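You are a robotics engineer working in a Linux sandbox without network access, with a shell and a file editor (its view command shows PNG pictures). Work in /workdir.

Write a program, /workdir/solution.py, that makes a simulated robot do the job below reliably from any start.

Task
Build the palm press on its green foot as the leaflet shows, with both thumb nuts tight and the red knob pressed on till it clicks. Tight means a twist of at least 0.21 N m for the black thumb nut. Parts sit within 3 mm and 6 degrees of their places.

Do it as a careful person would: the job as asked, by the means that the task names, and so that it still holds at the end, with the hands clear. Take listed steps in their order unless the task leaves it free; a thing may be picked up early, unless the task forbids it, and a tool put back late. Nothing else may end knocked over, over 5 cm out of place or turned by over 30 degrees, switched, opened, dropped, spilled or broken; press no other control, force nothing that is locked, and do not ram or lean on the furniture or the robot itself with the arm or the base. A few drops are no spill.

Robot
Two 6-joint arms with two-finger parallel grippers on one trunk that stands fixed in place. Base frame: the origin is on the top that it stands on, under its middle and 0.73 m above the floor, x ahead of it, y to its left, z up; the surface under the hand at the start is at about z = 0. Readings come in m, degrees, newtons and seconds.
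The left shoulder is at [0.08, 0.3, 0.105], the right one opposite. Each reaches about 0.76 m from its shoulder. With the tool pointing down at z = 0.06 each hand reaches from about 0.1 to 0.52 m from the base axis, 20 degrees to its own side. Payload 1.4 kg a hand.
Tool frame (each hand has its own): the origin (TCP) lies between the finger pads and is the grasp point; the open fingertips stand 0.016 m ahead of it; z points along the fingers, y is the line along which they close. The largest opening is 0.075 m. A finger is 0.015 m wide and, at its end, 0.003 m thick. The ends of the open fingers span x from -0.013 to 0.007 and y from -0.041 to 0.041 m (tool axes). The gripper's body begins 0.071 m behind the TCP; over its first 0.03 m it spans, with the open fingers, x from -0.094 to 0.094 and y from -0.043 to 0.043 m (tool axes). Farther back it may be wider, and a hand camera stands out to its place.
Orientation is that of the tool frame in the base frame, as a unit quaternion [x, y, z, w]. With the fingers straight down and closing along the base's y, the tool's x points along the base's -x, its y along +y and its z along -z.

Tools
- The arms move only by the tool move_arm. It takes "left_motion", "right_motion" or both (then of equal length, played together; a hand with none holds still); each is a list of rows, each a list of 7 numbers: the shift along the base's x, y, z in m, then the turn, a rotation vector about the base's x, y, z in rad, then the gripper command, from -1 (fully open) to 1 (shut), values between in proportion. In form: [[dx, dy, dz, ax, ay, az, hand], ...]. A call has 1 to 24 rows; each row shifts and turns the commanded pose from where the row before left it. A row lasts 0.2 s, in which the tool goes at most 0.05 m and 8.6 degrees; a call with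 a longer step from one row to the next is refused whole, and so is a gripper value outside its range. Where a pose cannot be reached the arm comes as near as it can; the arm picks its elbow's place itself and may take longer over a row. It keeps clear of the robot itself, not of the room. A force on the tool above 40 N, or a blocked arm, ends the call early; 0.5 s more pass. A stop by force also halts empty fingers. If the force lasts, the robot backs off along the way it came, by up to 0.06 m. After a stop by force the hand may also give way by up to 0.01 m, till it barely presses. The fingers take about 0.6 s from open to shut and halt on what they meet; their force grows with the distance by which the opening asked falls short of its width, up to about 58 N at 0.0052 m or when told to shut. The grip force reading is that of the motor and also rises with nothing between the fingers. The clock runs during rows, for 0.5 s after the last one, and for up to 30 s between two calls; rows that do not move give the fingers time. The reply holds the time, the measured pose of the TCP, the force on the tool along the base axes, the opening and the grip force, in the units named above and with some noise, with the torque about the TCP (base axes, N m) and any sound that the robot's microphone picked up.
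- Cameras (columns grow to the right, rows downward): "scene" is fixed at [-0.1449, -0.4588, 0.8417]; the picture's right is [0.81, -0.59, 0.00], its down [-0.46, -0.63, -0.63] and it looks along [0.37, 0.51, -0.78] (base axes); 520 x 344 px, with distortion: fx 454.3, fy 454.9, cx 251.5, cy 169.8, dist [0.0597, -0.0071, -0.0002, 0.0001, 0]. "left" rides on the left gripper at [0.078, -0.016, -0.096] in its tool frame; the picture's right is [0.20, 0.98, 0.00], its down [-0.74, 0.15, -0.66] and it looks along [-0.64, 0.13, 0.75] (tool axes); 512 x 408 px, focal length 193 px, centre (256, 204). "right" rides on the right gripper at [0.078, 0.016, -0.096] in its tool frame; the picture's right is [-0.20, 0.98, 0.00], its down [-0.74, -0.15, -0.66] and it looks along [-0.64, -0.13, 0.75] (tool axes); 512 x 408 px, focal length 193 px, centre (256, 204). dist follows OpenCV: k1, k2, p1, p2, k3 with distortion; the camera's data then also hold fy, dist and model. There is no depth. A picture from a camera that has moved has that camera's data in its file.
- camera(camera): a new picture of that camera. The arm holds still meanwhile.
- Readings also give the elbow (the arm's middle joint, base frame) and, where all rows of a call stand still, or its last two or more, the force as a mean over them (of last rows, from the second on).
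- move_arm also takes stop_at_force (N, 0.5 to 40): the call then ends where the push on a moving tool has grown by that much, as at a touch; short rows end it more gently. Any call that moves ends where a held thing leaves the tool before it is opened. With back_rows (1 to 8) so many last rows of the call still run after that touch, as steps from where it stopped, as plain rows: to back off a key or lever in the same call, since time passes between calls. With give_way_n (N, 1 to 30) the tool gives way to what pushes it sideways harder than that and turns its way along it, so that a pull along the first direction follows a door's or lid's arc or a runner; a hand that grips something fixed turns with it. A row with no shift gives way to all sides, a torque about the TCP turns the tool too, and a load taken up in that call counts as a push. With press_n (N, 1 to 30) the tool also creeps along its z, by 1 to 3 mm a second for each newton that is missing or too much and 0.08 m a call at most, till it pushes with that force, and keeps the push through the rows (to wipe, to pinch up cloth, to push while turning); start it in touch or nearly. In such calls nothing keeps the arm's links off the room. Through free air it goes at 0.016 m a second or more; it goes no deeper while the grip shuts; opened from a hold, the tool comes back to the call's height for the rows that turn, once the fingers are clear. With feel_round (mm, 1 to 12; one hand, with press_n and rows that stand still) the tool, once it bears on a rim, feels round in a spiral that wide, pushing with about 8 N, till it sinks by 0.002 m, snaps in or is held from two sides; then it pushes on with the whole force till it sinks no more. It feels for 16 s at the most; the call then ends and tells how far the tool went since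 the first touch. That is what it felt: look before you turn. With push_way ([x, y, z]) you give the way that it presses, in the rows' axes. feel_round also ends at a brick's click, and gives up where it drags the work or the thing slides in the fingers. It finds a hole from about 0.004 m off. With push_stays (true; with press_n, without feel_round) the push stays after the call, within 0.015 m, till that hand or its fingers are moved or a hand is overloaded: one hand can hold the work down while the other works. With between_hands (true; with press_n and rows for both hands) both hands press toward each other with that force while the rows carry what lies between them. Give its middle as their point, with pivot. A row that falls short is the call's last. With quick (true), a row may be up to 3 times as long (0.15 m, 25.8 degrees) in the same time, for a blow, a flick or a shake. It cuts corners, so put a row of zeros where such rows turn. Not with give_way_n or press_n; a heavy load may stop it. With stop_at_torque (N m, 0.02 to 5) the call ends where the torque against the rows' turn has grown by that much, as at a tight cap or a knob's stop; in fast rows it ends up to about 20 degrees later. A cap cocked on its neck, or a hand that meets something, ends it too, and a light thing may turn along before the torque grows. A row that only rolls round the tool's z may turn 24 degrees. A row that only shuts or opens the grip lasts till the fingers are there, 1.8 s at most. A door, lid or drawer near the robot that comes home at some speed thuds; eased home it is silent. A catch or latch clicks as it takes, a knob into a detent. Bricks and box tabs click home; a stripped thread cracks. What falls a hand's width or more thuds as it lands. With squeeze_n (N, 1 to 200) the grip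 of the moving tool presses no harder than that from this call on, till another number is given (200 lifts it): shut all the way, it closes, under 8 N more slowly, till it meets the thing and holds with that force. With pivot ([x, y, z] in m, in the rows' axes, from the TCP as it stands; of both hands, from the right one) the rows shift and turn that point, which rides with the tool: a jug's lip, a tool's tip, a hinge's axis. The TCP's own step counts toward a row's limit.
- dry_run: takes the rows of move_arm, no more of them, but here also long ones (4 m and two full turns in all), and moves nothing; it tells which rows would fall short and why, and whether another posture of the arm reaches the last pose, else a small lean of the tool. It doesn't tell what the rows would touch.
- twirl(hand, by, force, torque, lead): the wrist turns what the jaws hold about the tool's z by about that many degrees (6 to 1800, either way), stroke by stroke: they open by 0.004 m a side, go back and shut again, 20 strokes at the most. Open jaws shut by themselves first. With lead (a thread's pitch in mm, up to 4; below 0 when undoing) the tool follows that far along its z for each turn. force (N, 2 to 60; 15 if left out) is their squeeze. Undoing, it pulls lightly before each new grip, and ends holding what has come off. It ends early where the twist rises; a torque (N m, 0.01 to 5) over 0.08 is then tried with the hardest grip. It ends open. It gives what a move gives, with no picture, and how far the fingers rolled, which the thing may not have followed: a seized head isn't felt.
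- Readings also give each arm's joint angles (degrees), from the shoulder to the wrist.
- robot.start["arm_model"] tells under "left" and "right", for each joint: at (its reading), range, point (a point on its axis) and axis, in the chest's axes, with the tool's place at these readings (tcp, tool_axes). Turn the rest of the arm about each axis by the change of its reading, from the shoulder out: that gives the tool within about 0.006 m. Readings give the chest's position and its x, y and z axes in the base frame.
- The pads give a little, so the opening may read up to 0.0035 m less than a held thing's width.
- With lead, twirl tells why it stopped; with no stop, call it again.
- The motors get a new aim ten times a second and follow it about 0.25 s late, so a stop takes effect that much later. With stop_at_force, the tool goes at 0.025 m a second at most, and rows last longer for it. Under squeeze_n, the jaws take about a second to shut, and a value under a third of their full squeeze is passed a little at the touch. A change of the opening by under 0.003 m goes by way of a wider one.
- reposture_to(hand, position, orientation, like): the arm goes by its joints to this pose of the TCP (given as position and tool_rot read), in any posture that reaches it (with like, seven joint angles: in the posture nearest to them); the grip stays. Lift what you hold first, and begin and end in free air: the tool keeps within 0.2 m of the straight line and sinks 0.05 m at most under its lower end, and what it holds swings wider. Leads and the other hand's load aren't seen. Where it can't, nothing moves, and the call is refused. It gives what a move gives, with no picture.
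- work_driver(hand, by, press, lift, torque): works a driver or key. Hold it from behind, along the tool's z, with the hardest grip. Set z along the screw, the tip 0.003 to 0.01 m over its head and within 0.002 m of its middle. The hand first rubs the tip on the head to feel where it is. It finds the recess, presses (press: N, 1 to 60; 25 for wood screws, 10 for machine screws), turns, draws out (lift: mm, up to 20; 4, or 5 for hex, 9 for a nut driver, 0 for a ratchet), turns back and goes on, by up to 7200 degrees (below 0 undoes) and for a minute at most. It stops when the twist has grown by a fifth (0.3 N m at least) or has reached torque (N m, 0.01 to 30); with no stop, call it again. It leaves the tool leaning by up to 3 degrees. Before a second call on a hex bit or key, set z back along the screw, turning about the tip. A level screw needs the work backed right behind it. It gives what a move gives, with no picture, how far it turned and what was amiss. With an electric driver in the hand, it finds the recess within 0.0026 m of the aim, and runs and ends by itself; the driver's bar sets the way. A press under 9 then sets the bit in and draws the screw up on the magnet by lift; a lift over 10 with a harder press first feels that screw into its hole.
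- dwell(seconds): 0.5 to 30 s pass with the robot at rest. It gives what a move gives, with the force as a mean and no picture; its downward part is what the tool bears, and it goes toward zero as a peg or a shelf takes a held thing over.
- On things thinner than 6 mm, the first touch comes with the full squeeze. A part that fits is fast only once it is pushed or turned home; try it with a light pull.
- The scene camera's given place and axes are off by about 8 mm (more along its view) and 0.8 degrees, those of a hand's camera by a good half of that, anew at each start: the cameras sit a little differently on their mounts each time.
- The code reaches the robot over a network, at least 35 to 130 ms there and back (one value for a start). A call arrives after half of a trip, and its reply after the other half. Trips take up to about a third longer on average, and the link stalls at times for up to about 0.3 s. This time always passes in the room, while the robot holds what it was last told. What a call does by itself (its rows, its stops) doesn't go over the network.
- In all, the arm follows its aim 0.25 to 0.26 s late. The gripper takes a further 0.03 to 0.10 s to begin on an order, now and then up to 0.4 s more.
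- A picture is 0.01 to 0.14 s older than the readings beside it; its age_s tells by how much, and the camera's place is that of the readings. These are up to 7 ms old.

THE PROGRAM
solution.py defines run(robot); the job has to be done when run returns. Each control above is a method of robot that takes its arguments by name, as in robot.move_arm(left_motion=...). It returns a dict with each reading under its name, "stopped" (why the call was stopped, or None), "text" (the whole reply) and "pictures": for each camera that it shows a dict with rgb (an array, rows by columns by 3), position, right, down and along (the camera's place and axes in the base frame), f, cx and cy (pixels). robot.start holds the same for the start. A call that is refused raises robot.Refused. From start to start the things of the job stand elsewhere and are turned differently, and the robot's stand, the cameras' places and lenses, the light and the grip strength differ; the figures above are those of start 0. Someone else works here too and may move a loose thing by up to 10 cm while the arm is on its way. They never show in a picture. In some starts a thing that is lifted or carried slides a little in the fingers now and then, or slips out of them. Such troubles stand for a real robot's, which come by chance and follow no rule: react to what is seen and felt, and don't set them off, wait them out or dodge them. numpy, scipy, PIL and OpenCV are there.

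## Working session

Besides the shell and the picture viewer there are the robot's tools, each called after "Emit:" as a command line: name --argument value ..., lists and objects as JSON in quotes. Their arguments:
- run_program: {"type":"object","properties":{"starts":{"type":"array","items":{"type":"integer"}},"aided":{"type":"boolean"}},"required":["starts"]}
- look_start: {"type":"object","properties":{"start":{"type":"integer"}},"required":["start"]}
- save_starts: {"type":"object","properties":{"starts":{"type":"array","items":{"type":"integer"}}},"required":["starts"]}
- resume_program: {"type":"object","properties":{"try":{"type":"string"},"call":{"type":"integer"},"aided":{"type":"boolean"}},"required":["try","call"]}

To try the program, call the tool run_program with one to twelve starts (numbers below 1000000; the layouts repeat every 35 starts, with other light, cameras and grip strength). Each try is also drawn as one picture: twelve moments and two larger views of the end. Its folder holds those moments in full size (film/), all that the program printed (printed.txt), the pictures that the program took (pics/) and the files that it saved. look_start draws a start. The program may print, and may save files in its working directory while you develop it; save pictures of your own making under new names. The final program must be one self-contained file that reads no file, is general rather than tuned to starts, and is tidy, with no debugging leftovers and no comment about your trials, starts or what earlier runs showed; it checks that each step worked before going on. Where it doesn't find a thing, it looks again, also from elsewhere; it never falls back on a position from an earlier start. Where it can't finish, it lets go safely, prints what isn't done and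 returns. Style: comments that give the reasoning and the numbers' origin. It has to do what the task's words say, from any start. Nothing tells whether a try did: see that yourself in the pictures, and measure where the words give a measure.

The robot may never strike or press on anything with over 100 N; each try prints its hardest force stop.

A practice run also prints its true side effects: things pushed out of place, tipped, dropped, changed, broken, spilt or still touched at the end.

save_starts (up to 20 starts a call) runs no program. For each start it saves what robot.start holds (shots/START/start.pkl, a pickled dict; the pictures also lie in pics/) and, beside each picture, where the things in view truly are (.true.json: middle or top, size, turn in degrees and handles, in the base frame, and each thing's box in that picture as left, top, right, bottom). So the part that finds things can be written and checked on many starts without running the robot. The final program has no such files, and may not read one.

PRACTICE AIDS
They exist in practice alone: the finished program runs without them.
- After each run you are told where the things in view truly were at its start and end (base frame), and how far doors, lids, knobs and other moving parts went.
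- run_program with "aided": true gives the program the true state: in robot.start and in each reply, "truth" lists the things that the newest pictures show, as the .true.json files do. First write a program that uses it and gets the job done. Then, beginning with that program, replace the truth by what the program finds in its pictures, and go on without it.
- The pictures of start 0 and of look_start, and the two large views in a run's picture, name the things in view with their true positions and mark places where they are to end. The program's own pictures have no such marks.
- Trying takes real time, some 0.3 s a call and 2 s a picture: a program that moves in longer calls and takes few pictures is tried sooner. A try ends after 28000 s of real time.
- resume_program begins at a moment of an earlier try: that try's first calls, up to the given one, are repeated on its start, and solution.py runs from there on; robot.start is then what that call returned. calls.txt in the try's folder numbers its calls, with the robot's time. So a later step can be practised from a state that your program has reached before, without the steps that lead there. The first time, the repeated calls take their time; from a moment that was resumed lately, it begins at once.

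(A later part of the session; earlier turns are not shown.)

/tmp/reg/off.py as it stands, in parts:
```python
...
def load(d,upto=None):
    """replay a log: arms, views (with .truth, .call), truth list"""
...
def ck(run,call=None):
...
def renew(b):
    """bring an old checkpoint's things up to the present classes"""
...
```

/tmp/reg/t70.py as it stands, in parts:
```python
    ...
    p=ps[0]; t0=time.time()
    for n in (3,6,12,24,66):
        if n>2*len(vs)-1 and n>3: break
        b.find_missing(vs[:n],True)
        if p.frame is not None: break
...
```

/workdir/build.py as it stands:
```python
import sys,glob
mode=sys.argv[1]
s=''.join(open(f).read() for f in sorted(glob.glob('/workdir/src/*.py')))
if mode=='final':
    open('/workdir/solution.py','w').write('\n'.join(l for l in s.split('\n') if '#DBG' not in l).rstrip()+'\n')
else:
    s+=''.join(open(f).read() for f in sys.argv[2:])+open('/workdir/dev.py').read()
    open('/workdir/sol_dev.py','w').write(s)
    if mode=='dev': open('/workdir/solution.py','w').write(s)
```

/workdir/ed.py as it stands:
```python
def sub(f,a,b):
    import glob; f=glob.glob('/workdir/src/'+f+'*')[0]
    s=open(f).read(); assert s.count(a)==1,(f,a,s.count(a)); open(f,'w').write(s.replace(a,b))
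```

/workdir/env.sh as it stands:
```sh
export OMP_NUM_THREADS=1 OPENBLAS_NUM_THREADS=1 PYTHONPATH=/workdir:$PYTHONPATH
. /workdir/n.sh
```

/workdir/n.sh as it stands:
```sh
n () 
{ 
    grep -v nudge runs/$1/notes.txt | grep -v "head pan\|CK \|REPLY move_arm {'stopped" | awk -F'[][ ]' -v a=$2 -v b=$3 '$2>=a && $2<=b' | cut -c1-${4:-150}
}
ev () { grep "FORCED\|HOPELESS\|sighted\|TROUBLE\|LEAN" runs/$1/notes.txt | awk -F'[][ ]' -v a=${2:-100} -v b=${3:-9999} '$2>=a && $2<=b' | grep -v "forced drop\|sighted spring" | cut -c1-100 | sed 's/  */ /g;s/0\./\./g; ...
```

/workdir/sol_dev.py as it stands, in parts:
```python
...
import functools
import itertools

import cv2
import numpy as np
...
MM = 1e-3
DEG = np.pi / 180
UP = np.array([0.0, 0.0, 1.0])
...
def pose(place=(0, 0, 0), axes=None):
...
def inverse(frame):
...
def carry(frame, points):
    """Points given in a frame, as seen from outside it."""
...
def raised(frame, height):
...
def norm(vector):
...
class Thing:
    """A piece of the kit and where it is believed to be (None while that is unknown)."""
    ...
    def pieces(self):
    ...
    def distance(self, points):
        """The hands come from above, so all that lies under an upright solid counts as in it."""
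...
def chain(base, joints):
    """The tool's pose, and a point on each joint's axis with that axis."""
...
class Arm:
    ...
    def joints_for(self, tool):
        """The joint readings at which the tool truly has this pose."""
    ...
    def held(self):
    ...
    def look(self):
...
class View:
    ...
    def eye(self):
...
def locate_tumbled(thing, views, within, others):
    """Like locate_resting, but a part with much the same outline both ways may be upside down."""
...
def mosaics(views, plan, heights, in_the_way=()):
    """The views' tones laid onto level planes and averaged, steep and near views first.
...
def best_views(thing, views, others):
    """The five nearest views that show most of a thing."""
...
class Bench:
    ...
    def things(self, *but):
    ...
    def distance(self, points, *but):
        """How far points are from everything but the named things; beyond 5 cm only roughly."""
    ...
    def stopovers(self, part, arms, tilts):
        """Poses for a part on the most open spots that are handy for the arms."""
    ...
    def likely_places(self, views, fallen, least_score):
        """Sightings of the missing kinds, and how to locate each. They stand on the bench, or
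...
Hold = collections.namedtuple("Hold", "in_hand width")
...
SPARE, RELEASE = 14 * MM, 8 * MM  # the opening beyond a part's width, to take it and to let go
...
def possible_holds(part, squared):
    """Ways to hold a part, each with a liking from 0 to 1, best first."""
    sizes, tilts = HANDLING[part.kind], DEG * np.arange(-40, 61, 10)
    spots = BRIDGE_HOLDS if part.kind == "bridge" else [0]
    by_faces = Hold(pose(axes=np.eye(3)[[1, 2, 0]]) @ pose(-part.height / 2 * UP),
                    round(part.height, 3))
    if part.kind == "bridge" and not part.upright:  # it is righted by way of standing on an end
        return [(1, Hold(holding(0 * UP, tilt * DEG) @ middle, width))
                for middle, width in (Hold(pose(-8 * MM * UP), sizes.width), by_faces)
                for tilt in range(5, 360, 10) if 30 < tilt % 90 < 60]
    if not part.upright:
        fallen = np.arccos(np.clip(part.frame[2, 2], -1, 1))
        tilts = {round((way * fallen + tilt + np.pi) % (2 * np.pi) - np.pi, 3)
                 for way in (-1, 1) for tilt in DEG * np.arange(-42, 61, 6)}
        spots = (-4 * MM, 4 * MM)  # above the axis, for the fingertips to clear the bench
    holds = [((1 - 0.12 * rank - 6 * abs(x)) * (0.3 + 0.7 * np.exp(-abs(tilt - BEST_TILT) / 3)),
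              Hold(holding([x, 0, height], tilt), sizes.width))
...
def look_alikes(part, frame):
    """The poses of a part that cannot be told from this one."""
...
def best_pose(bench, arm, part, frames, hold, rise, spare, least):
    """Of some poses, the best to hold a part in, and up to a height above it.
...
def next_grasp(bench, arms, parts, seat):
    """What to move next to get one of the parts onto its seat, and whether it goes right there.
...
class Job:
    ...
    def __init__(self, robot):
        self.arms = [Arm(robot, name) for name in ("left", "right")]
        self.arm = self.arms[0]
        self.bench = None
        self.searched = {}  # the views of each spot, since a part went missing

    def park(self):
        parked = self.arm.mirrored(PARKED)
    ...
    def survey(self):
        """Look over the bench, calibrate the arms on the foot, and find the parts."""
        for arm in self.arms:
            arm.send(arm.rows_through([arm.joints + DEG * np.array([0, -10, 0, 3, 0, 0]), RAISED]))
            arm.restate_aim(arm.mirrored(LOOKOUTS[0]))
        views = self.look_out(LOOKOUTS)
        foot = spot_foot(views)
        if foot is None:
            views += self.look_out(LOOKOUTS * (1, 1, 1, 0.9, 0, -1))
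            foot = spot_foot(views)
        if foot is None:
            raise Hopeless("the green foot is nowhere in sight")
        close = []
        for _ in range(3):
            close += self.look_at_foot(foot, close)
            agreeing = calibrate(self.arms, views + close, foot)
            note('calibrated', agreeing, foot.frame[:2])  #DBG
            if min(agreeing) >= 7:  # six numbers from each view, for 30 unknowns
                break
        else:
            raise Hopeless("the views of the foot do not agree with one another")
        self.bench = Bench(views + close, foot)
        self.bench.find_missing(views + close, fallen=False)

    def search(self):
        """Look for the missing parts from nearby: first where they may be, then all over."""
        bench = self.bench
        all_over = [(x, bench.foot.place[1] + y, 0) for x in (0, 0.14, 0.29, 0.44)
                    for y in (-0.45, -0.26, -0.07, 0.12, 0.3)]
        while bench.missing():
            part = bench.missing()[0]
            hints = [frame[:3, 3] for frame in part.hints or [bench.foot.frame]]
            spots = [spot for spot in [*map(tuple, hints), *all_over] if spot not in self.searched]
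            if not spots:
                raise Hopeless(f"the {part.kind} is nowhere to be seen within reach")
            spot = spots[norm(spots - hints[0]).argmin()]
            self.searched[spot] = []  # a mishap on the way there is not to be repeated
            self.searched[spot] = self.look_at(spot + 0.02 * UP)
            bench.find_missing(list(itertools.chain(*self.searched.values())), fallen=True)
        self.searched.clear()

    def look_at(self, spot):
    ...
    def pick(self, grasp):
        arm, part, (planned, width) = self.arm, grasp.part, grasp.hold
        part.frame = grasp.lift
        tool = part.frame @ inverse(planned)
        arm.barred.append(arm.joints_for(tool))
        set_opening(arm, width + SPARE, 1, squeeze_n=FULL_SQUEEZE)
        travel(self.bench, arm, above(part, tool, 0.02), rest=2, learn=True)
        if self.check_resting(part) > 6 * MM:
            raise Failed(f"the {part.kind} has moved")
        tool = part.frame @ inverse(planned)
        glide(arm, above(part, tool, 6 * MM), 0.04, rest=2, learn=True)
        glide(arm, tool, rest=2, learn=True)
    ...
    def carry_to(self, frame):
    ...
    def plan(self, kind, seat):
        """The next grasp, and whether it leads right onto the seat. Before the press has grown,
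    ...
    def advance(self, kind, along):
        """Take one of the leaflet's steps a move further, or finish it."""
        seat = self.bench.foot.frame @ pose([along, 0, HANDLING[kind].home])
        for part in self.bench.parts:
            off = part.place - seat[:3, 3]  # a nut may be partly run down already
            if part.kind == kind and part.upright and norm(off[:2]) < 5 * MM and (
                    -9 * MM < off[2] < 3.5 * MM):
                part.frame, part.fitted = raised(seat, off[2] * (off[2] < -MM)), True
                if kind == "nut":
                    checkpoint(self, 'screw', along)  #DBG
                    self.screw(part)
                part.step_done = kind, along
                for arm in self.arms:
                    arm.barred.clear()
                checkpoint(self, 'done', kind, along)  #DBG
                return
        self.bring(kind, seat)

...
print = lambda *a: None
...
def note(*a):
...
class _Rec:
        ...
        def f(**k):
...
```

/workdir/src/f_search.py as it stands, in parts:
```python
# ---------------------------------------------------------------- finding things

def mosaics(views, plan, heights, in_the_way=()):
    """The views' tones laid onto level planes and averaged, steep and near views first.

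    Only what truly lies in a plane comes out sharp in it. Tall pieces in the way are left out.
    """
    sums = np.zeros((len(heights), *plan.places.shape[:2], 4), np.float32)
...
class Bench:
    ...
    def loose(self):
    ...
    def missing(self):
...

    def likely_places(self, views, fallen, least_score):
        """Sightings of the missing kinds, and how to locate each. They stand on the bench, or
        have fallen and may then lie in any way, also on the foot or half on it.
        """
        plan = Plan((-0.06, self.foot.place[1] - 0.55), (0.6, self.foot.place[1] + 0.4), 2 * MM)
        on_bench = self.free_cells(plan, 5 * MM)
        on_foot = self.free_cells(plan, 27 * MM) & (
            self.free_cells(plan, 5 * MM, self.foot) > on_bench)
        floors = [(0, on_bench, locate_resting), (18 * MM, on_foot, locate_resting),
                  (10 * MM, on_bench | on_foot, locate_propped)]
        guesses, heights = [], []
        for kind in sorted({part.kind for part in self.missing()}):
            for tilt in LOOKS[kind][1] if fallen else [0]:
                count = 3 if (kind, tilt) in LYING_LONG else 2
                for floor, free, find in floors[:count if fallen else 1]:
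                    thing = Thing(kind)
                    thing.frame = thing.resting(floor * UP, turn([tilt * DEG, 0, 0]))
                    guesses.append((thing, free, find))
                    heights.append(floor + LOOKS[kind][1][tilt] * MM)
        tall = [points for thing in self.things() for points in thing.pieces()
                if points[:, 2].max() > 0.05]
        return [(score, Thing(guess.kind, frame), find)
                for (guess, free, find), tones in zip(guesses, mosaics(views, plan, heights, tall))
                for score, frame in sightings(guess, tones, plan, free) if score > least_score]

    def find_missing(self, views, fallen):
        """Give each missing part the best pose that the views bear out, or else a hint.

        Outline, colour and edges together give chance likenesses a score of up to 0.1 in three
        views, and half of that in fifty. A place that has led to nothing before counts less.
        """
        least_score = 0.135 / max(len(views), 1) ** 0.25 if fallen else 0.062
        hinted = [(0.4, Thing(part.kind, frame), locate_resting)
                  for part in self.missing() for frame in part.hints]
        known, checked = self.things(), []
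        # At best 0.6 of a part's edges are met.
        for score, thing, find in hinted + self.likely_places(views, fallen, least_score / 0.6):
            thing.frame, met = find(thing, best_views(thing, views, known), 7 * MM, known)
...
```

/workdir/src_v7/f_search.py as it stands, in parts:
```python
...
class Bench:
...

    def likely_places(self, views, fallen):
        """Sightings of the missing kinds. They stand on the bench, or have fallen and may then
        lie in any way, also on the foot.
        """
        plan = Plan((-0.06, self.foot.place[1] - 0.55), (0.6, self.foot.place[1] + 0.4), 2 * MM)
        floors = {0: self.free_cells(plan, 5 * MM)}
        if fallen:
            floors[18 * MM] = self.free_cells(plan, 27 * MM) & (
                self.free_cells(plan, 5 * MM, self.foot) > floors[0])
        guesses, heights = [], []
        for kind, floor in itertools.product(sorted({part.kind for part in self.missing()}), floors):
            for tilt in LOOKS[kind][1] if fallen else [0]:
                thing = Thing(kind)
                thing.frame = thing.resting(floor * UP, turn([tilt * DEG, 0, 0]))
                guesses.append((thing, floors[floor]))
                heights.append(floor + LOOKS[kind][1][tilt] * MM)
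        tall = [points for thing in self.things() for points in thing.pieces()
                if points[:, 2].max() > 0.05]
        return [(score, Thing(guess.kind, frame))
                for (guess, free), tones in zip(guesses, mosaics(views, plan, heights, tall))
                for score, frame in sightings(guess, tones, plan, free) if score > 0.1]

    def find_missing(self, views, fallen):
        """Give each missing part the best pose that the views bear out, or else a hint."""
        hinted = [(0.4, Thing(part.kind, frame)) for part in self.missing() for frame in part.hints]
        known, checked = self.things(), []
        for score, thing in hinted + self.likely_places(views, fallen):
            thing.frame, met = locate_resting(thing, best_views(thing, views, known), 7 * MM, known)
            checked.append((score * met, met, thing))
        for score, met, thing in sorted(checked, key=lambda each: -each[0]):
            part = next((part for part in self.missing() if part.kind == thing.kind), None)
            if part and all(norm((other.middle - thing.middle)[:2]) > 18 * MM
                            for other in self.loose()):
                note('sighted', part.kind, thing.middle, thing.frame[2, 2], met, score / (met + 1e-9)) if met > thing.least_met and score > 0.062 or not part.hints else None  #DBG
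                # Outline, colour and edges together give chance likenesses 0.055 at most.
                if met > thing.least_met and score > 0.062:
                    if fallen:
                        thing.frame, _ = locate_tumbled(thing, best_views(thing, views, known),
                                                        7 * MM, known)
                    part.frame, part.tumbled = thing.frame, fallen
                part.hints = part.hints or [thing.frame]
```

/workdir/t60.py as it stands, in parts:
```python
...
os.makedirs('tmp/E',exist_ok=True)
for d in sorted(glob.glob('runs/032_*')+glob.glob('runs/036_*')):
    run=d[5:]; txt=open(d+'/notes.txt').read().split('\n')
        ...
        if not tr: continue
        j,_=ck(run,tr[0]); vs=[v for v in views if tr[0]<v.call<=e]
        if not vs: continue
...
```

View /workdir/tmp/a.png

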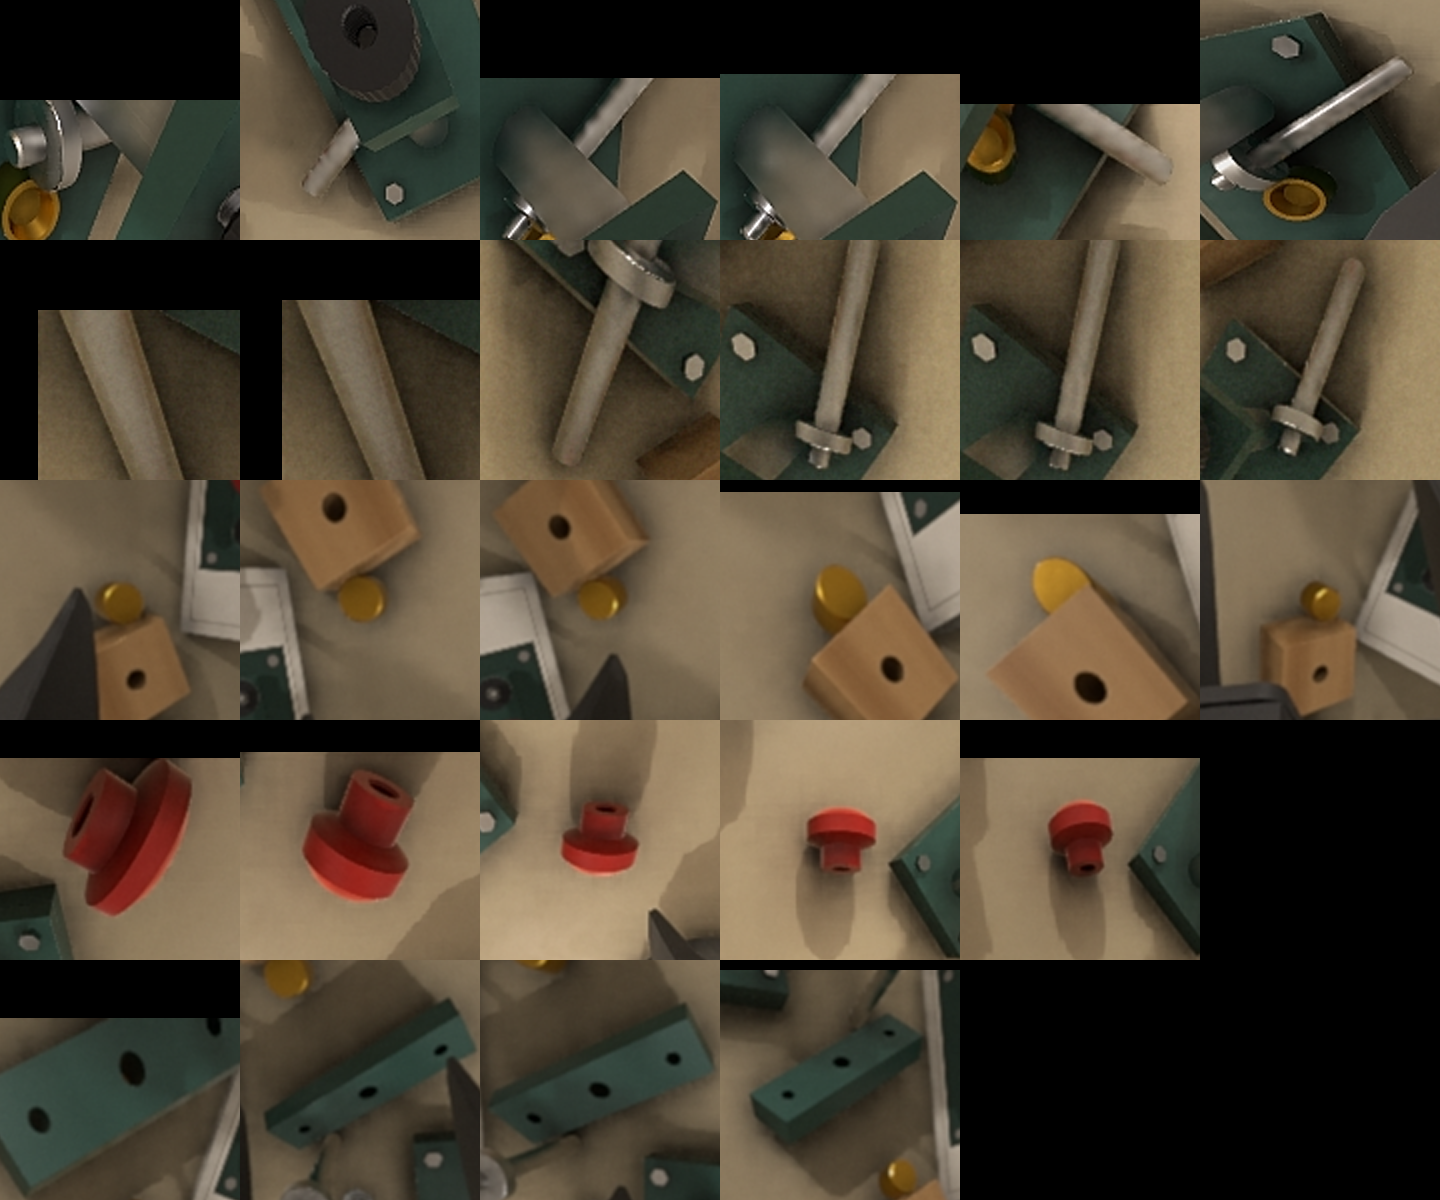

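```bash
cd /workdir && . ./env.sh && n 037_start142 573 592 130; grep nudge runs/037_start142/notes.txt | awk -F'[][ ]' '$2>=573 && $2<=583' | cut -c1-170; n 037_start155 218 330 110 | grep -v "travel\|homed"
```

```text
[573 904s] sighted ram [0.173 0.185 0.011] 0.100 0.351 0.345 3
[573 904s] grasp ram 0.181 left [ 4.  0. 86.] 108.289 [0.133 0.037 0.006]
[574 904s] guard refuses [0.155 0.215 0.025] 12.000
[574 904s] grasp ram 0.016 left [ 4.  0. 86.] 108.289 [0.133 0.037 0.006]
[578 926s] travel left [0.155 0.215 0.065] safety 1.000 18 0 False
[580 931s] measure ram [ 0.2  0.  -0. ] 0.335 []
[582 934s] not homed [ -0.561   1.385 -14.221] [[ 0.     0.066  0.127  0.    -0.043  0.   ] [ 0.059  0.     0.    -0.305  0.     0
[582 934s] TROUBLE the left hand does not get where it is sent
[584 936s] grasp ram 0.005 left [ 4.  0. 86.] 108.289 [0.133 0.037 0.006]
[589 941s] measure ram [0.1 0.7 0. ] 0.286 []
[591 944s] not homed [  0.288   1.095 -13.65 ] [[ 0.     0.046  0.074  0.     0.     0.   ] [ 0.     0.     0.    -0.246  0.     0
[591 944s] TROUBLE the left hand does not get where it is sent
[218 330s] sighted bridge [ 0.188 -0.025  0.019] 0.001 0.470 0.331 3
[218 330s] grasp bridge 0.632 left [ 0.   0.  12.1] 180.000 [0.123 0.097 0.068]
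[220 330s] guard refuses [0.116 0.086 0.073] 12.000
[220 330s] grasp bridge 0.631 left [ 0.   0.  12.1] 180.000 [0.129 0.076 0.068]
[227 372s] measure bridge [0.1 1.7 0. ] 0.441 [([0.191, -0.024, 0.018], 90)]
[230 377s] gripped bridge 23.800 56.900
[232 378s] held bridge [ 1.3  0.2 -0.4 -0.1 -0.  -0. ] 0.462 [([0.189, -0.022, 0.045], 91)]
[236 387s] held bridge [-0.3  0.1 -0.1 -0.1 -0.1 -0.1] 0.510 [([0.117, 0.086, 0.076], 90)]
[242 395s] measure bridge [-3.4 -0.5  0. ] 0.520 [([0.117, 0.082, 0.068], 90)]
[242 395s] grasp bridge 0.893 right [0. 0. 8.] -125.000 [0.137 0.028 0.068]
[252 412s] measure bridge [ 0.5 -0.6 -0.3] 0.600 [([0.117, 0.082, 0.068], 90)]
[257 421s] gripped bridge 35.500 56.700
[259 422s] held bridge [ 0.3 -0.3  1.2 -0.   0.9  0. ] 0.523 [([0.117, 0.08, 0.095], 90)]
[262 426s] held bridge [-0.  -0.1 -0.  -0.   0.1  0. ] 0.576 [([0.141, 0.033, 0.08], 90)]
[268 434s] measure bridge [1.2 0.4 0.1] 0.648 [([0.141, 0.038, 0.068], 90)]
[268 434s] grasp bridge 0.988 right [0. 0. 8.] -125.000 [0.137 0.028 0.068]
[273 439s] measure bridge [-0.8 -1.4 -0.1] 0.636 [([0.141, 0.038, 0.068], 90)]
[276 446s] gripped bridge 35.500 57.200
[278 447s] held bridge [-0.1 -0.3  0.5 -0.   0.3 -0. ] 0.587 [([0.14, 0.034, 0.093], 91)]
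[280 448s] held bridge [-0.  -0.   0.1 -0.   0.1  0. ] 0.582 [([0.14, 0.035, 0.08], 90)]
[286 456s] measure bridge [-0.2 -1.5 -0.2] 0.647 [([0.141, 0.037, 0.068], 90)]
[286 456s] grasp bridge 0.988 right [0. 0. 8.] -125.000 [0.137 0.028 0.068]
[291 462s] measure bridge [ 0.2  0.1 -0. ] 0.650 [([0.141, 0.037, 0.068], 90)]
[295 469s] gripped bridge 35.500 57.300
[297 470s] held bridge [ 0.1 -0.4  2.2 -0.   1.4 -0. ] 0.567 [([0.139, 0.035, 0.094], 91)]
[299 472s] held bridge [ 0. -0.  0. -0.  0.  0.] 0.565 [([0.14, 0.033, 0.08], 90)]
[305 480s] measure bridge [ 0.1 -1.8 -0.1] 0.641 [([0.141, 0.037, 0.068], 90)]
[305 480s] grasp bridge 0.989 right [0. 0. 8.] -125.000 [0.137 0.028 0.068]
[310 485s] measure bridge [-0.1 -0.7 -0.1] 0.644 [([0.141, 0.037, 0.068], 90)]
[314 493s] gripped bridge 35.500 57.200
[316 494s] held bridge [ 0.1 -0.4  1.9 -0.   1.2 -0.1] 0.572 [([0.14, 0.032, 0.094], 91)]
[318 496s] held bridge [-0. -0.  0.  0. -0.  0.] 0.567 [([0.14, 0.034, 0.082], 90)]
[324 504s] measure bridge [ 0.4 -0.   0. ] 0.655 [([0.141, 0.038, 0.068], 90)]
[324 504s] grasp bridge 0.989 right [0. 0. 8.] -125.000 [0.137 0.028 0.068]
[329 509s] measure bridge [ 0.1 -0.2 -0. ] 0.651 [([0.141, 0.038, 0.068], 90)]
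```

```bash
cd /workdir && . ./env.sh && sed -i "s/for d in sorted(glob.glob('runs\/032_\*')+glob.glob('runs\/036_\*'))/for d in sorted(glob.glob('runs\/037_*'))/;s/if tr\[0\]<v.call<=e\]/if tr[0]<v.call<=e][:18]/;s/^        if len(vs)>9.*//" t60.py && time python3 t60.py; cat > t71.py <<'EOF'
from off import *
import os
sol_dev.note=lambda *a:None
kinds=sys.argv[1].split(',')
for name in sys.argv[2:] or sorted(f[:-4] for f in os.listdir('tmp/E') if f.startswith('037')):
    b,vs,kind,truth,T=pickle.load(open('tmp/E/%s.pkl'%name,'rb')); renew(b)
    if kind not in kinds or not truth or truth[-1].get('tilt',0)<5: continue
    b.parts=[p for p in b.parts if p.frame is not None]+[Thing(kind)]; cs=np.array([carry(T,t['centre']) for t in truth[:12]])
    for n in (3,9):
        if n>len(vs)+3: break
        R=[]; t0=time.time()
        for sc,t,find in b.likely_places(vs[:n],True,.12):
            V=best_views(t,vs[:n],b.things()); t.frame,m=find(t,V,7*MM,b.things()); P=carry(t.frame,t.hull)
            R.append((sc*m,m,sc,norm(cs-t.middle).min()/MM,len(V),b.distance(P[P[:,2]>.008]).min()/MM,np.arccos(t.frame[2,2].clip(-1,1))/DEG))
        R.sort(reverse=True); f=lambda r:'%.3f=%.2f*%.2f e%.0f n%d g%.0f t%.0f'%r
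        print(name[4:],truth[0]['tilt'],n,'T',*[f(r) for r in R if r[3]<12][:1],'F',*[f(r) for r in R if r[3]>30][:1],'|',*[f(r) for r in R if r[3]>30 and r[4]>1 and r[5]>-1][:1],flush=True)
EOF
python3 build.py x; time python3 t71.py ram | sed 's/0\./\./g'
```

```text
141_520 84 3 T F .058=.20*.30 e131 n3 g13 t88 | .058=.20*.30 e131 n3 g13 t88
141_520 84 9 T .057=.16*.35 e1 n4 g11 t84 F .059=.18*.33 e144 n5 g-3 t86 | .006=.03*.22 e396 n2 g20 t0
142_448 84 3 T .090=.30*.30 e2 n3 g8 t84 F .079=.23*.34 e113 n2 g-5 t89 | .060=.20*.30 e103 n2 g8 t85
142_448 84 9 T .110=.30*.37 e1 n5 g7 t84 F .082=.21*.38 e113 n5 g-5 t89 | .014=.06*.22 e507 n3 g0 t0
142_520 84 3 T .103=.32*.32 e1 n2 g16 t84 F .066=.24*.27 e313 n1 g-1 t93 | .028=.12*.23 e353 n2 g16 t84
142_553 84 3 T .121=.35*.35 e1 n2 g16 t84 F .067=.22*.31 e421 n1 g-3 t94 | .022=.09*.23 e350 n2 g11 t0
143_566 81 3 T F .049=.18*.27 e209 n2 g2 t88 | .049=.18*.27 e209 n2 g2 t88
143_566 81 9 T .042=.22*.19 e4 n5 g-18 t84 F .049=.15*.32 e194 n5 g-3 t84 | .029=.12*.24 e212 n5 g0 t85
148_450 84 3 T .061=.24*.26 e1 n3 g4 t84 F .056=.25*.22 e423 n1 g-0 t98 | .037=.17*.22 e531 n2 g16 t90
148_450 84 9 T .060=.21*.29 e1 n5 g4 t84 F .048=.18*.26 e254 n3 g-1 t84 | .048=.18*.26 e254 n3 g-1 t84
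148_580 84 3 T .081=.25*.32 e2 n2 g4 t84 F .063=.25*.26 e234 n2 g-3 t93 | .007=.04*.20 e195 n2 g20 t0
148_580 84 9 T .083=.26*.32 e1 n5 g2 t84 F .064=.19*.33 e272 n3 g-8 t90 | .027=.09*.29 e542 n3 g0 t0
148_647 71 3 T F .068=.22*.31 e205 n2 g-3 t89 | .038=.14*.27 e236 n2 g10 t84
148_647 71 9 T .006=.05*.13 e11 n5 g-7 t84 F .068=.20*.34 e222 n5 g-8 t90 | .011=.04*.29 e390 n2 g14 t0
148_655 71 3 T F .068=.22*.31 e205 n2 g-3 t89 | .038=.14*.27 e236 n2 g10 t84
148_655 71 9 T .006=.05*.13 e11 n5 g-7 t84 F .068=.20*.34 e222 n5 g-8 t90 | .011=.04*.29 e390 n2 g14 t0
157_521 84 3 T .076=.24*.32 e2 n2 g2 t84 F .077=.27*.29 e458 n1 g-9 t84 | .026=.11*.24 e135 n2 g15 t88
157_521 84 9 T .084=.25*.33 e1 n5 g2 t84 F .064=.20*.33 e154 n5 g-8 t89 | .022=.09*.25 e493 n2 g6 t84
157_579 84 3 T F .073=.28*.26 e558 n1 g16 t104 | .033=.15*.22 e211 n2 g3 t90
157_579 84 9 T .042=.18*.23 e7 n5 g5 t84 F .057=.17*.33 e241 n5 g-9 t89 | .013=.05*.26 e69 n5 g21 t0
157_785 84 3 T .093=.24*.39 e1 n3 g16 t84 F .042=.18*.24 e375 n1 g2 t89 | .041=.16*.25 e427 n2 g2 t98
157_785 84 9 T .101=.26*.39 e1 n5 g16 t84 F .048=.15*.32 e421 n4 g1 t66 | .048=.15*.32 e421 n4 g1 t66
159_484 84 3 T .079=.30*.26 e1 n2 g9 t84 F .051=.19*.26 e215 n3 g-9 t89 | .032=.13*.26 e344 n2 g16 t84
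159_484 84 9 T .087=.30*.29 e0 n5 g9 t84 F .066=.22*.29 e217 n5 g-11 t89 | .014=.06*.24 e418 n2 g0 t0
159_587 84 3 T .092=.26*.35 e7 n2 g11 t93 F .067=.24*.28 e266 n1 g-1 t98 | .030=.12*.24 e64 n2 g2 t110
159_587 84 9 T .087=.24*.36 e2 n5 g10 t87 F .052=.18*.28 e284 n5 g-8 t89 | .025=.10*.26 e212 n3 g5 t73
real	0m8.901s
user	0m7.245s
sys	0m1.476s

real	8m29.566s
user	8m28.783s
sys	0m4.626s
```

```bash
cd /workdir && . ./env.sh && cat > /tmp/e.py <<'EOF'
from ed import sub
sub('f_','''        tall = [points for thing in self.things() for points in thing.pieces()
                if points[:, 2].max() > 0.05]
        return [(score, Thing(guess.kind, frame), find)
                for (guess, free, find), tones in zip(guesses, mosaics(views, plan, heights, tall))
''','''        passed_over = [points for thing in self.things() for points in thing.pieces()
                       if points[:, 2].max() > 0.05]
        if fallen:  # a leaflet's pale rim looks like a lying ram, a corner of the robot like a nut
            rim = np.c_[self.fronts, self.plan.places[0, :, 1], 0 * self.fronts][::10]
            passed_over += [np.vstack([ends, np.add(ends, (0.1, 0, 0))])
                            for ends in zip(rim, rim[1:])] + self.fixed[0].pieces()
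        return [(score, Thing(guess.kind, frame), find) for (guess, free, find), tones
                in zip(guesses, mosaics(views, plan, heights, passed_over))
''')
sub('b_','{0: 23, 59.5: 18, 180: 16}','{0: 23, 59.5: 18, 90: 21, 180: 16}')
EOF
python3 /tmp/e.py; python3 build.py x; time python3 t71.py ram 037_141_520 037_143_566 037_148_647 037_157_579 036_130_715| sed 's/0\./\./g'; python3 - <<'EOF'
from off import *
job,_=ck('037_start155'); b=job.bench; p=[p for p in b.parts if p.kind=='bridge'][0]; print(p.frame.round(2), [len(a.barred) for a in job.arms])
goals=b.stopovers(p,job.arms,[0])
for l,h in possible_holds(p,False):
    for a in job.arms:
        up,_=best_pose(b,a,p,look_alikes(p,p.frame),h,.03,SPARE,0); dn,_=best_pose(b,a,p,goals,h,.03,RELEASE,0)
        if h.width>.03 and (up or dn): print(a.name,round(np.arctan2(h.in_hand[0,2],-h.in_hand[2,2])/DEG),'%.2f %.2f'%(up,dn))
EOF
```

```text
141_520 84 3 T .030=.12*.25 e4 n2 g6 t84 F .043=.17*.26 e200 n2 g-9 t69 | .032=.14*.23 e257 n2 g16 t72
141_520 84 9 T .057=.16*.35 e1 n4 g11 t84 F .027=.11*.25 e222 n5 g-33 t89 | .025=.10*.24 e280 n5 g16 t84
143_566 81 3 T F .039=.14*.28 e343 n2 g-18 t84 | .023=.12*.20 e384 n2 g16 t64
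143_566 81 9 T .042=.22*.19 e4 n5 g-18 t84 F .023=.10*.22 e340 n5 g-23 t64 | .019=.11*.18 e374 n2 g6 t108
148_647 71 3 T .081=.37*.22 e1 n3 g-11 t73 F .029=.11*.27 e245 n2 g11 t0 | .029=.11*.27 e245 n2 g11 t0
148_647 71 9 T .069=.31*.22 e1 n5 g-11 t73 F .037=.19*.20 e363 n1 g-11 t60 | .011=.04*.29 e390 n2 g14 t0
157_579 84 3 T .077=.39*.20 e2 n1 g4 t84 F .028=.14*.20 e213 n2 g-5 t111 | .007=.05*.15 e190 n2 g0 t0
157_579 84 9 T .071=.34*.21 e2 n2 g4 t84 F .038=.17*.23 e358 n3 g-38 t95 | .025=.09*.27 e457 n2 g20 t0
130_715 71 3 T .047=.20*.23 e8 n2 g-16 t71 F .041=.19*.21 e366 n1 g-17 t108 | .015=.08*.19 e616 n2 g10 t104
[[-0.   -0.96  0.26  0.14]
 [-0.    0.26  0.96  0.03]
 [-1.    0.   -0.    0.07]
 [ 0.    0.    0.    1.  ]] [3, 0]
right -125 0.99 0.00
right -135 0.99 0.00
right -145 0.99 0.00
left 55 0.94 0.00
left 45 0.93 0.00
left 35 0.91 0.00
real	2m39.222s
user	2m39.202s
sys	0m1.252s
```

```bash
cd /workdir && . ./env.sh && cat > /tmp/e.py <<'EOF'
from ed import sub
s=open('src/f_search.py').read(); i=s.index('    def find_missing(')
s=s[:i]+'''    def credit(self, thing, views):
        """How far a sighting is believed: not if it lies deep in the foot, and less if only one
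        view shows it or if that place has led to nothing before.
        """
        doubts = (len(views) < 2) + sum(norm(thing.middle - place) < 0.04 for part in self.missing()
                                        for place in part.sighted_at if part.kind == thing.kind)
        return 0.7 ** doubts * (self.foot.distance(carry(thing.frame, thing.hull)).min() > -0.01)

    def find_missing(self, views, fallen, least_score=0.062):
        """Give each missing part the best pose that the views bear out, or else a hint.

        Outline, colour and edges together seldom give a chance likeness a score over 0.045.
        """
        hinted = [(0.4, Thing(part.kind, frame), locate_resting)
                  for part in self.missing() for frame in part.hints]
        known, checked = self.things(), []
        for score, thing, find in hinted + self.likely_places(views, fallen):
            near = best_views(thing, views, known)
            thing.frame, met = find(thing, near, 7 * MM, known)
            checked.append((score * met * self.credit(thing, near), met, thing))
        for score, met, thing in sorted(checked, key=lambda each: -each[0]):
            part = next((part for part in self.missing() if part.kind == thing.kind), None)
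            taken = thing.place[2] < 0.05 and any(  # only on the press is one part above another
                norm((other.middle - thing.middle)[:2]) < 18 * MM for other in self.loose())
            if part and not taken:
                if met > thing.least_met and score > least_score:
                    if fallen:
                        thing.frame, _ = locate_tumbled(thing, best_views(thing, views, known),
                                                        7 * MM, known)
                        part.sighted_at.append(thing.middle)
                    part.frame, part.tumbled = thing.frame, fallen
                note('sighted' if part.frame is not None else 'hinted', part.kind, thing.middle, thing.frame[2, 2], met, score / (met + 1e-9), len(views)) if part.frame is not None or not part.hints else None  #DBG
                part.hints = part.hints or [thing.frame]


'''
open('src/f_search.py','w').write(s)
sub('f_','if score > least_score]','if score > 0.13]')
sub('f_','def likely_places(self, views, fallen, least_score):','def likely_places(self, views, fallen):')
sub('i_','''            bench.find_missing(list(itertools.chain(*self.searched.values())), fallen=True)
        self.searched.clear()
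''','''            nearest = sorted(self.searched, key=functools.partial(math.dist, spot))[:4]
            views = [view for each in nearest for view in self.searched[each]]
            # When nothing clear has turned up, a fainter likeness is worth a close look.
            bench.find_missing(views, True, 0.062 if len(nearest) < 3 else 0.048)
''')
sub('f_','def find_missing(self, views, fallen, least_score=0.062):','def find_missing(self, views, fallen, least_score):')
sub('f_','''        """Give each missing part the best pose that the views bear out, or else a hint.

        Outline, colour and edges together seldom give a chance likeness a score over 0.045.
        """''','''        """Give each missing part the best pose that the views bear out, or else a hint."""''')
sub('f_','''finding things

''','''finding things

# Scores for outline, colour and edges together; a chance likeness seldom gets over 0.045.
CLEAR_SCORE, FAINT_SCORE = 0.062, 0.048


''')
sub('i_','0.062 if len(nearest) < 3 else 0.048','CLEAR_SCORE if len(nearest) < 3 else FAINT_SCORE')
sub('i_','self.bench.find_missing(views + close, fallen=False)','self.bench.find_missing(views + close, False, CLEAR_SCORE)')
sub('a_','import itertools\n','import itertools\nimport math\n')
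sub('i_','''        part.frame = grasp.lift
''','''        part.frame, self.searched = grasp.lift, {}
''')
sub('i_','''                part.frame, part.fitted = raised(seat, off[2] * (off[2] < -MM)), True
''','''                part.frame, part.fitted = raised(seat, off[2] * (off[2] < -MM)), True
                part.sighted_at, self.searched = [], {}
''')
sub('i_','# the views of each spot, since a part went missing','# the views of each spot, as long as nothing has been touched since')
sub('h_','''    by_faces = Hold(pose(axes=np.eye(3)[[1, 2, 0]]) @ pose(-part.height / 2 * UP),
                    round(part.height, 3))''','''    by_sides = Hold(pose(-part.height / 2 * UP), sizes.width)
    by_faces = Hold(pose(axes=np.eye(3)[[1, 2, 0]]) @ by_sides.in_hand, round(part.height, 3))''')
sub('h_','in (Hold(pose(-8 * MM * UP), sizes.width), by_faces)','in (by_sides, by_faces)')
sub('i_','''        arm = self.arm
        self.carry_to(raised(frame, 15 * MM))
''','''        arm = self.arm
        if arm.held.tumbled:  # should this pose not help, another one is chosen next
            arm.barred.append(arm.joints_for(frame @ inverse(arm.in_hand)))
        self.carry_to(raised(frame, 15 * MM))
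''')
EOF
python3 /tmp/e.py; python3 build.py x; sed -i 's/for n in (3,6,12,24,66):/for n in (3,6,9,12):/;s/if n>2\*len(vs)-1 and n>3: break/if n>len(vs)+2: break/;s/b.find_missing(vs\[:n\],True)/b.find_missing(vs[:n],True,.062 if n<9 else .048)/' t70.py; time python3 t70.py 037_141_795 037_147_556 037_144_726 037_151_1013 037_157_105 037_159_587 037_148_647 036_117_428 037_151_439 2>&1 | tail -12; python3 - <<'EOF'
from off import *
job,_=ck('037_start155'); b=job.bench; p=[p for p in b.parts if p.kind=='bridge'][0]
g,d=next_grasp(b,job.arms,[p],b.foot.frame@pose([0,0,.093])); print(g.merit,g.arm.name,d,g.put[2])
EOF
```

```text
037_141_795 knob n 3 e 0 tilt 90/90 0.46*0.36 8s
037_147_556 bridge n 3 e 3 tilt 180/141 0.25*0.39 30s
037_144_726 sleeve n 3 e 32 tilt 0/0 0.24*0.28 13s
037_151_1013 ram n 3 e 1 tilt 0/0 0.21*0.40 17s
037_157_105 die n 3 e 0 tilt 0/0 0.28*0.24 4s
037_159_587 ram n 3 e 1 tilt 84/84 0.25*0.31 11s
037_148_647 ram n 3 e 1 tilt 73/71 0.37*0.22 18s
036_117_428 spring n 12 e 6 tilt 0/0 0.16*0.31 36s
037_151_439 sleeve n 3 e 0 tilt 76/104 0.41*0.34 13s
0.39358587652301824 left False [ 0.  0.  1. -0.]
real	2m31.653s
user	2m31.442s
sys	0m1.309s
```

```bash
cd /workdir && . ./env.sh && python3 - <<'EOF'
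from ed import sub
sub('b_','{0: 16, 90: 36, 180: 24}','{0: 16, 90: 36, 141: 24, 180: 24}')
EOF
python3 build.py x; python3 t70.py 037_147_556 037_157_306 036_125_289; cat src/e_cal*; python3 build.py final; awk 'length>100{print FILENAME":"FNR": "length}' solution.py | wc -l; wc solution.py; python3 -m pyflakes solution.py 2>&1 | tail -3
```

```text
037_147_556 bridge n 3 e 2 tilt 141/141 0.55*0.37 34s
037_157_306 bridge n 3 e 1 tilt 180/180 0.51*0.34 31s
036_125_289 bridge n 3 e 1 tilt 12/11 0.48*0.39 37s
# ---------------------------------------------------------------- calibration

def measure_bench_colour(arm, views):
    """Most of what lies just before the robot is bare bench, so the median is its colour."""
    plan, colours = Plan((0.1, -0.4), (0.4, 0.4), 5 * MM), []
    for view in views:
        pixels = plan.pixels(view, 0)
        colours.append(sample(view.rgb, pixels)[sample(view.clear, pixels) > 0])
    arm.bench_colour = np.median(np.vstack(colours), axis=0).astype(np.float32)


def fit_fingers(arm, views):
    """Find the camera on its mount from the outline of the open fingers.

    The fingers are dark and keep still while the background changes, so a bright
    percentile over the views shows them against a plain ground.
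    """
    view = views[0]
    image = np.percentile([each.rgb for each in views], 75, axis=0).astype(np.float32)
    image = cv2.GaussianBlur(image, (0, 0), 0.6)
    grey = image.mean(2).astype(np.uint8)
    dark = grey < cv2.threshold(grey, 0, 1, cv2.THRESH_OTSU)[0]
    edges = np.vstack([line_points(*(MM * np.array([start, end]) + (0, view.opening / 2, 0))
                                   * (1, side, 1), count)
                       for start, end, count in FINGER_OUTLINE for side in (-1, 1)])
    fits = []
    for nearer in (-8 * MM, 0, 8 * MM):
        start = arm.given_mount @ pose(nearer * UP)
        mask = view.outline_mask(hand_pieces(view.opening), start)
        shift = best_shift(dark - 0.5, mask, 45)
        # The middle of a finger is about 0.1 m from the lens.
        start = start @ pose([*(-shift * 0.1 / view.focus), 0])
        fits.append(fit_camera(view, image, (edges[:, :3], edges[:, 3:]), start, ERROR_SPREADS[1],
                               (16, 12, 9, 6, 4, 3, 2, 2)))
    mount, information, support = max(fits, key=lambda fit: fit[2].mean())
    note('fingers', arm.name, support.mean(), step_between(arm.given_mount, mount) / ([MM] * 3 + [DEG] * 3))  #DBG
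    arm.finger_fit = mount, information
    arm.errors[1] = step_between(arm.given_mount, mount)


def spot_foot(views):
    """The foot, to within the uncalibrated arms' 3 cm: the one green plate of its size."""
    plan, best, found = Plan((0.0, -0.65), (0.55, 0.65), 4 * MM), 0.55, None
    plate, (x, y) = SHAPES["foot"][0], plan.offsets(0.125)
    for view in views:
        green = sample(view.colour("green") * view.clear, plan.pixels(view, plate.high))
        for heading in DEG * np.arange(0, 180, 10):
            cos, sin = np.cos(heading), np.sin(heading)
            beyond = np.maximum(abs(x * cos + y * sin) - plate.half_x,
                                abs(y * cos - x * sin) - plate.half_y)
            scores = (mean_under(green, beyond < 0)
                      - mean_under(green, (beyond > 10 * MM) & (beyond < 25 * MM)))
            scores[plan.places[..., 0] > 0.42] = 0  # farther out stands the leaflet's drawing
            if scores.max() > best:
                best, place = scores.max(), plan.places.reshape(-1, 2)[scores.argmax()]
                found = Thing("foot", pose([*place, 0], turn(heading * UP)))
    note('foot', best, found and found.frame[:2])  #DBG
    return found


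def match_foot_roughly(view, foot):
    """Measure a camera's pose that may be 40 pixels off, by the foot's green outline."""
    green = view.colour("green")
    plate = Thing("foot", foot.frame)
    plate.solids = plate.solids[:1]
    outline = [plate.edges(view.eye)[0]]
    view.foot_fit = None
    if view.shows(outline[0]).mean() < 0.4:
        return
    shift = best_shift((green - 0.5) * view.clear, view.outline_mask(outline), 50)
    middle = view.project(foot.place) - view.centre
    expected, seen = np.r_[middle, view.focus], np.r_[middle + shift, view.focus]
    view.frame = view.frame @ pose(axes=turn(np.cross(seen / norm(seen),
                                                      expected / norm(expected))))
    points, tangents = visible_edges(view, plate)
    inside = cv2.erode(view.outline_mask(outline), np.ones((5, 5), np.uint8))
    if len(points):
        rim = sample(inside, view.project(points)[None], cv2.INTER_NEAREST)[0] == 0
        camera, information, support = fit_camera(
            view, 100 * green, (points[rim], tangents[rim]), view.frame,
            [15 * MM] * 3 + [5 * DEG] * 3, (16, 12, 9, 6, 6))
        if support.sum() > 30:  # shadows shift the whole outline, so it counts for a tenth
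            view.foot_fit = camera, information / 10


def match_foot(view, foot, others=()):
    """Measure the camera's pose against the foot's edges; keep it if enough of them match."""
    camera, information, support = fit_camera(
        view, view.smooth(), visible_edges(view, foot, others), view.frame,
        [5 * MM] * 3 + [2 * DEG] * 3, (4, 3, 3, 2, 2, 2))
    good = support.sum() > max(40, 0.3 * len(support))
    view.foot_fit = (camera, information) if good else None


def whitener(information, floor):
    """Turns a pose's error into standard deviations, allowing for a floor of other errors."""
    spread = np.linalg.inv(information + np.eye(6)) + np.diag(np.square(floor))
    return np.linalg.cholesky(np.linalg.inv(spread)).T


def fit_errors(arm, views):
    """Fit the arm's errors to its views of the foot and of its own fingers.

    Returns how many views agree with the result.
    """
    views = [view for view in views if view.foot_fit]
    # The error model leaves about 0.3 mm and 0.08 degrees unexplained.
    scales = [whitener(view.foot_fit[1], [0.3 * MM] * 3 + [0.08 * DEG] * 3) for view in views]
    finger_scale = whitener(arm.finger_fit[1], [0.2 * MM] * 3 + [0.1 * DEG] * 3)

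    def misses(scores):
        errors = USUAL_ERRORS + ERROR_SPREADS * scores.reshape(5, 6)
        mount = arm.mount(errors)
        return np.array([finger_scale @ step_between(arm.finger_fit[0], mount)] + [
            scale @ step_between(view.foot_fit[0], arm.tool_at(view.posture, errors) @ mount)
            for view, scale in zip(views, scales)])

    scores = ((arm.errors - USUAL_ERRORS) / ERROR_SPREADS).ravel()
    for _ in range(3):
        miss = misses(scores)
        slopes = np.array([(misses(scores + 0.01 * unit) - miss).ravel() / 0.01
                           for unit in np.eye(30)]).T
        weights = np.ones(len(miss))
        for _ in range(8):  # reweighting drops a view that has locked onto the wrong edges
            weighted = slopes.T * np.repeat(weights, 6)
            change = -np.linalg.solve(weighted @ slopes + np.eye(30),
                                      weighted @ miss.ravel() + scores)
            left = np.square(miss + (slopes @ change).reshape(-1, 6)).sum(1)
            weights = 1 / (1 + (left / max(15, 2 * np.median(left))) ** 2)
        scores = scores + change
    arm.errors = USUAL_ERRORS + ERROR_SPREADS * scores.reshape(5, 6)
    note('errors', arm.name, left.round(0), 'prior', (scores ** 2).sum())  #DBG
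    return int((left[1:] < 25).sum())


def centre_room(arms, foot):
    """Shift and turn the room's frame so that the two bases lie where they should, on average."""
    left, right = (carry(arm.stand(arm.errors), arm.base) for arm in arms)
    axes = turn(np.arctan2(*(left - right)[:2]) * UP)
    change = pose((arms[0].base + arms[1].base - axes @ (left + right)) * (0.5, 0.5, 0), axes)
    foot.frame = change @ foot.frame
    for arm in arms:
        base = pose(arm.base)
        arm.errors[2] = step_between(base, change @ arm.stand(arm.errors) @ base)


def calibrate(arms, views, foot):
    """Calibrate both arms; returns for each how many of its views bear the result out."""
    own = {arm: [view for view in views if view.arm is arm] for arm in arms}
    for arm in arms:
        fit_fingers(arm, own[arm])
    for match in [match_foot_roughly] * 2 + [match_foot] * 3:
        centre_room(arms, foot)
        for view in views:
            view.follow_calibration()
            match(view, foot)
        agreeing = [fit_errors(arm, own[arm]) for arm in arms]
    for view in views:
        view.follow_calibration()
    return agreeing


def viewpoints(arm, target, count, allowed, avoid=(), lowest=0.175):
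    """Joint angles, as unlike as can be, from which the camera has the target in full view."""
    bearing = np.arctan2(*(target - arm.base)[1::-1])
    options = []
    for roll, tilt, lean, height, column in itertools.product(
            DEG * np.arange(-90, 91, 30), DEG * np.array([5, 15, 25, 40]),
            DEG * np.array([-20, 0, 20]), (lowest, lowest + 0.05), (-0.45, 0, 0.45)):
        axes = hand_axes(bearing, tilt, lean) @ turn(roll * UP)
        camera = pose(height * UP, axes) @ arm.given_mount
        # The fingers fill the picture from just above its middle down; aim above them.
        ray = camera[:3, :3] @ [column, -0.6, 1]
        if ray[2] > -0.6 * norm(ray):
            continue
        spot = camera[:3, 3] + ray * (target[2] - camera[2, 3]) / ray[2]
        tool = pose(target - spot + height * UP, axes)
        joints = arm.joints_for(tool)
        if spare_angle(joints) > DEG and allowed(arm, joints):
            options.append(joints)
    chosen = list(avoid) or options[:1]
    while options and len(chosen) < len(avoid) + count:
        # Roll spans three times the range of the other joints, so it is scaled down.
        gaps = norm((np.array(options)[:, None] - chosen) * (1, 1, 1, 1, 1, 0.4)).min(1)
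        chosen.append(options.pop(int(gaps.argmax())))
    return sorted(chosen[len(avoid):], key=lambda joints: joints[5])


14
  2293  14447 112446 solution.py
python3.13: No module named pyflakes
```

```bash
cd /workdir && . ./env.sh && rm -rf runs/01* runs/02* && python3 build.py dev && python3 -c "import solution"
```

```text
(no output)
```

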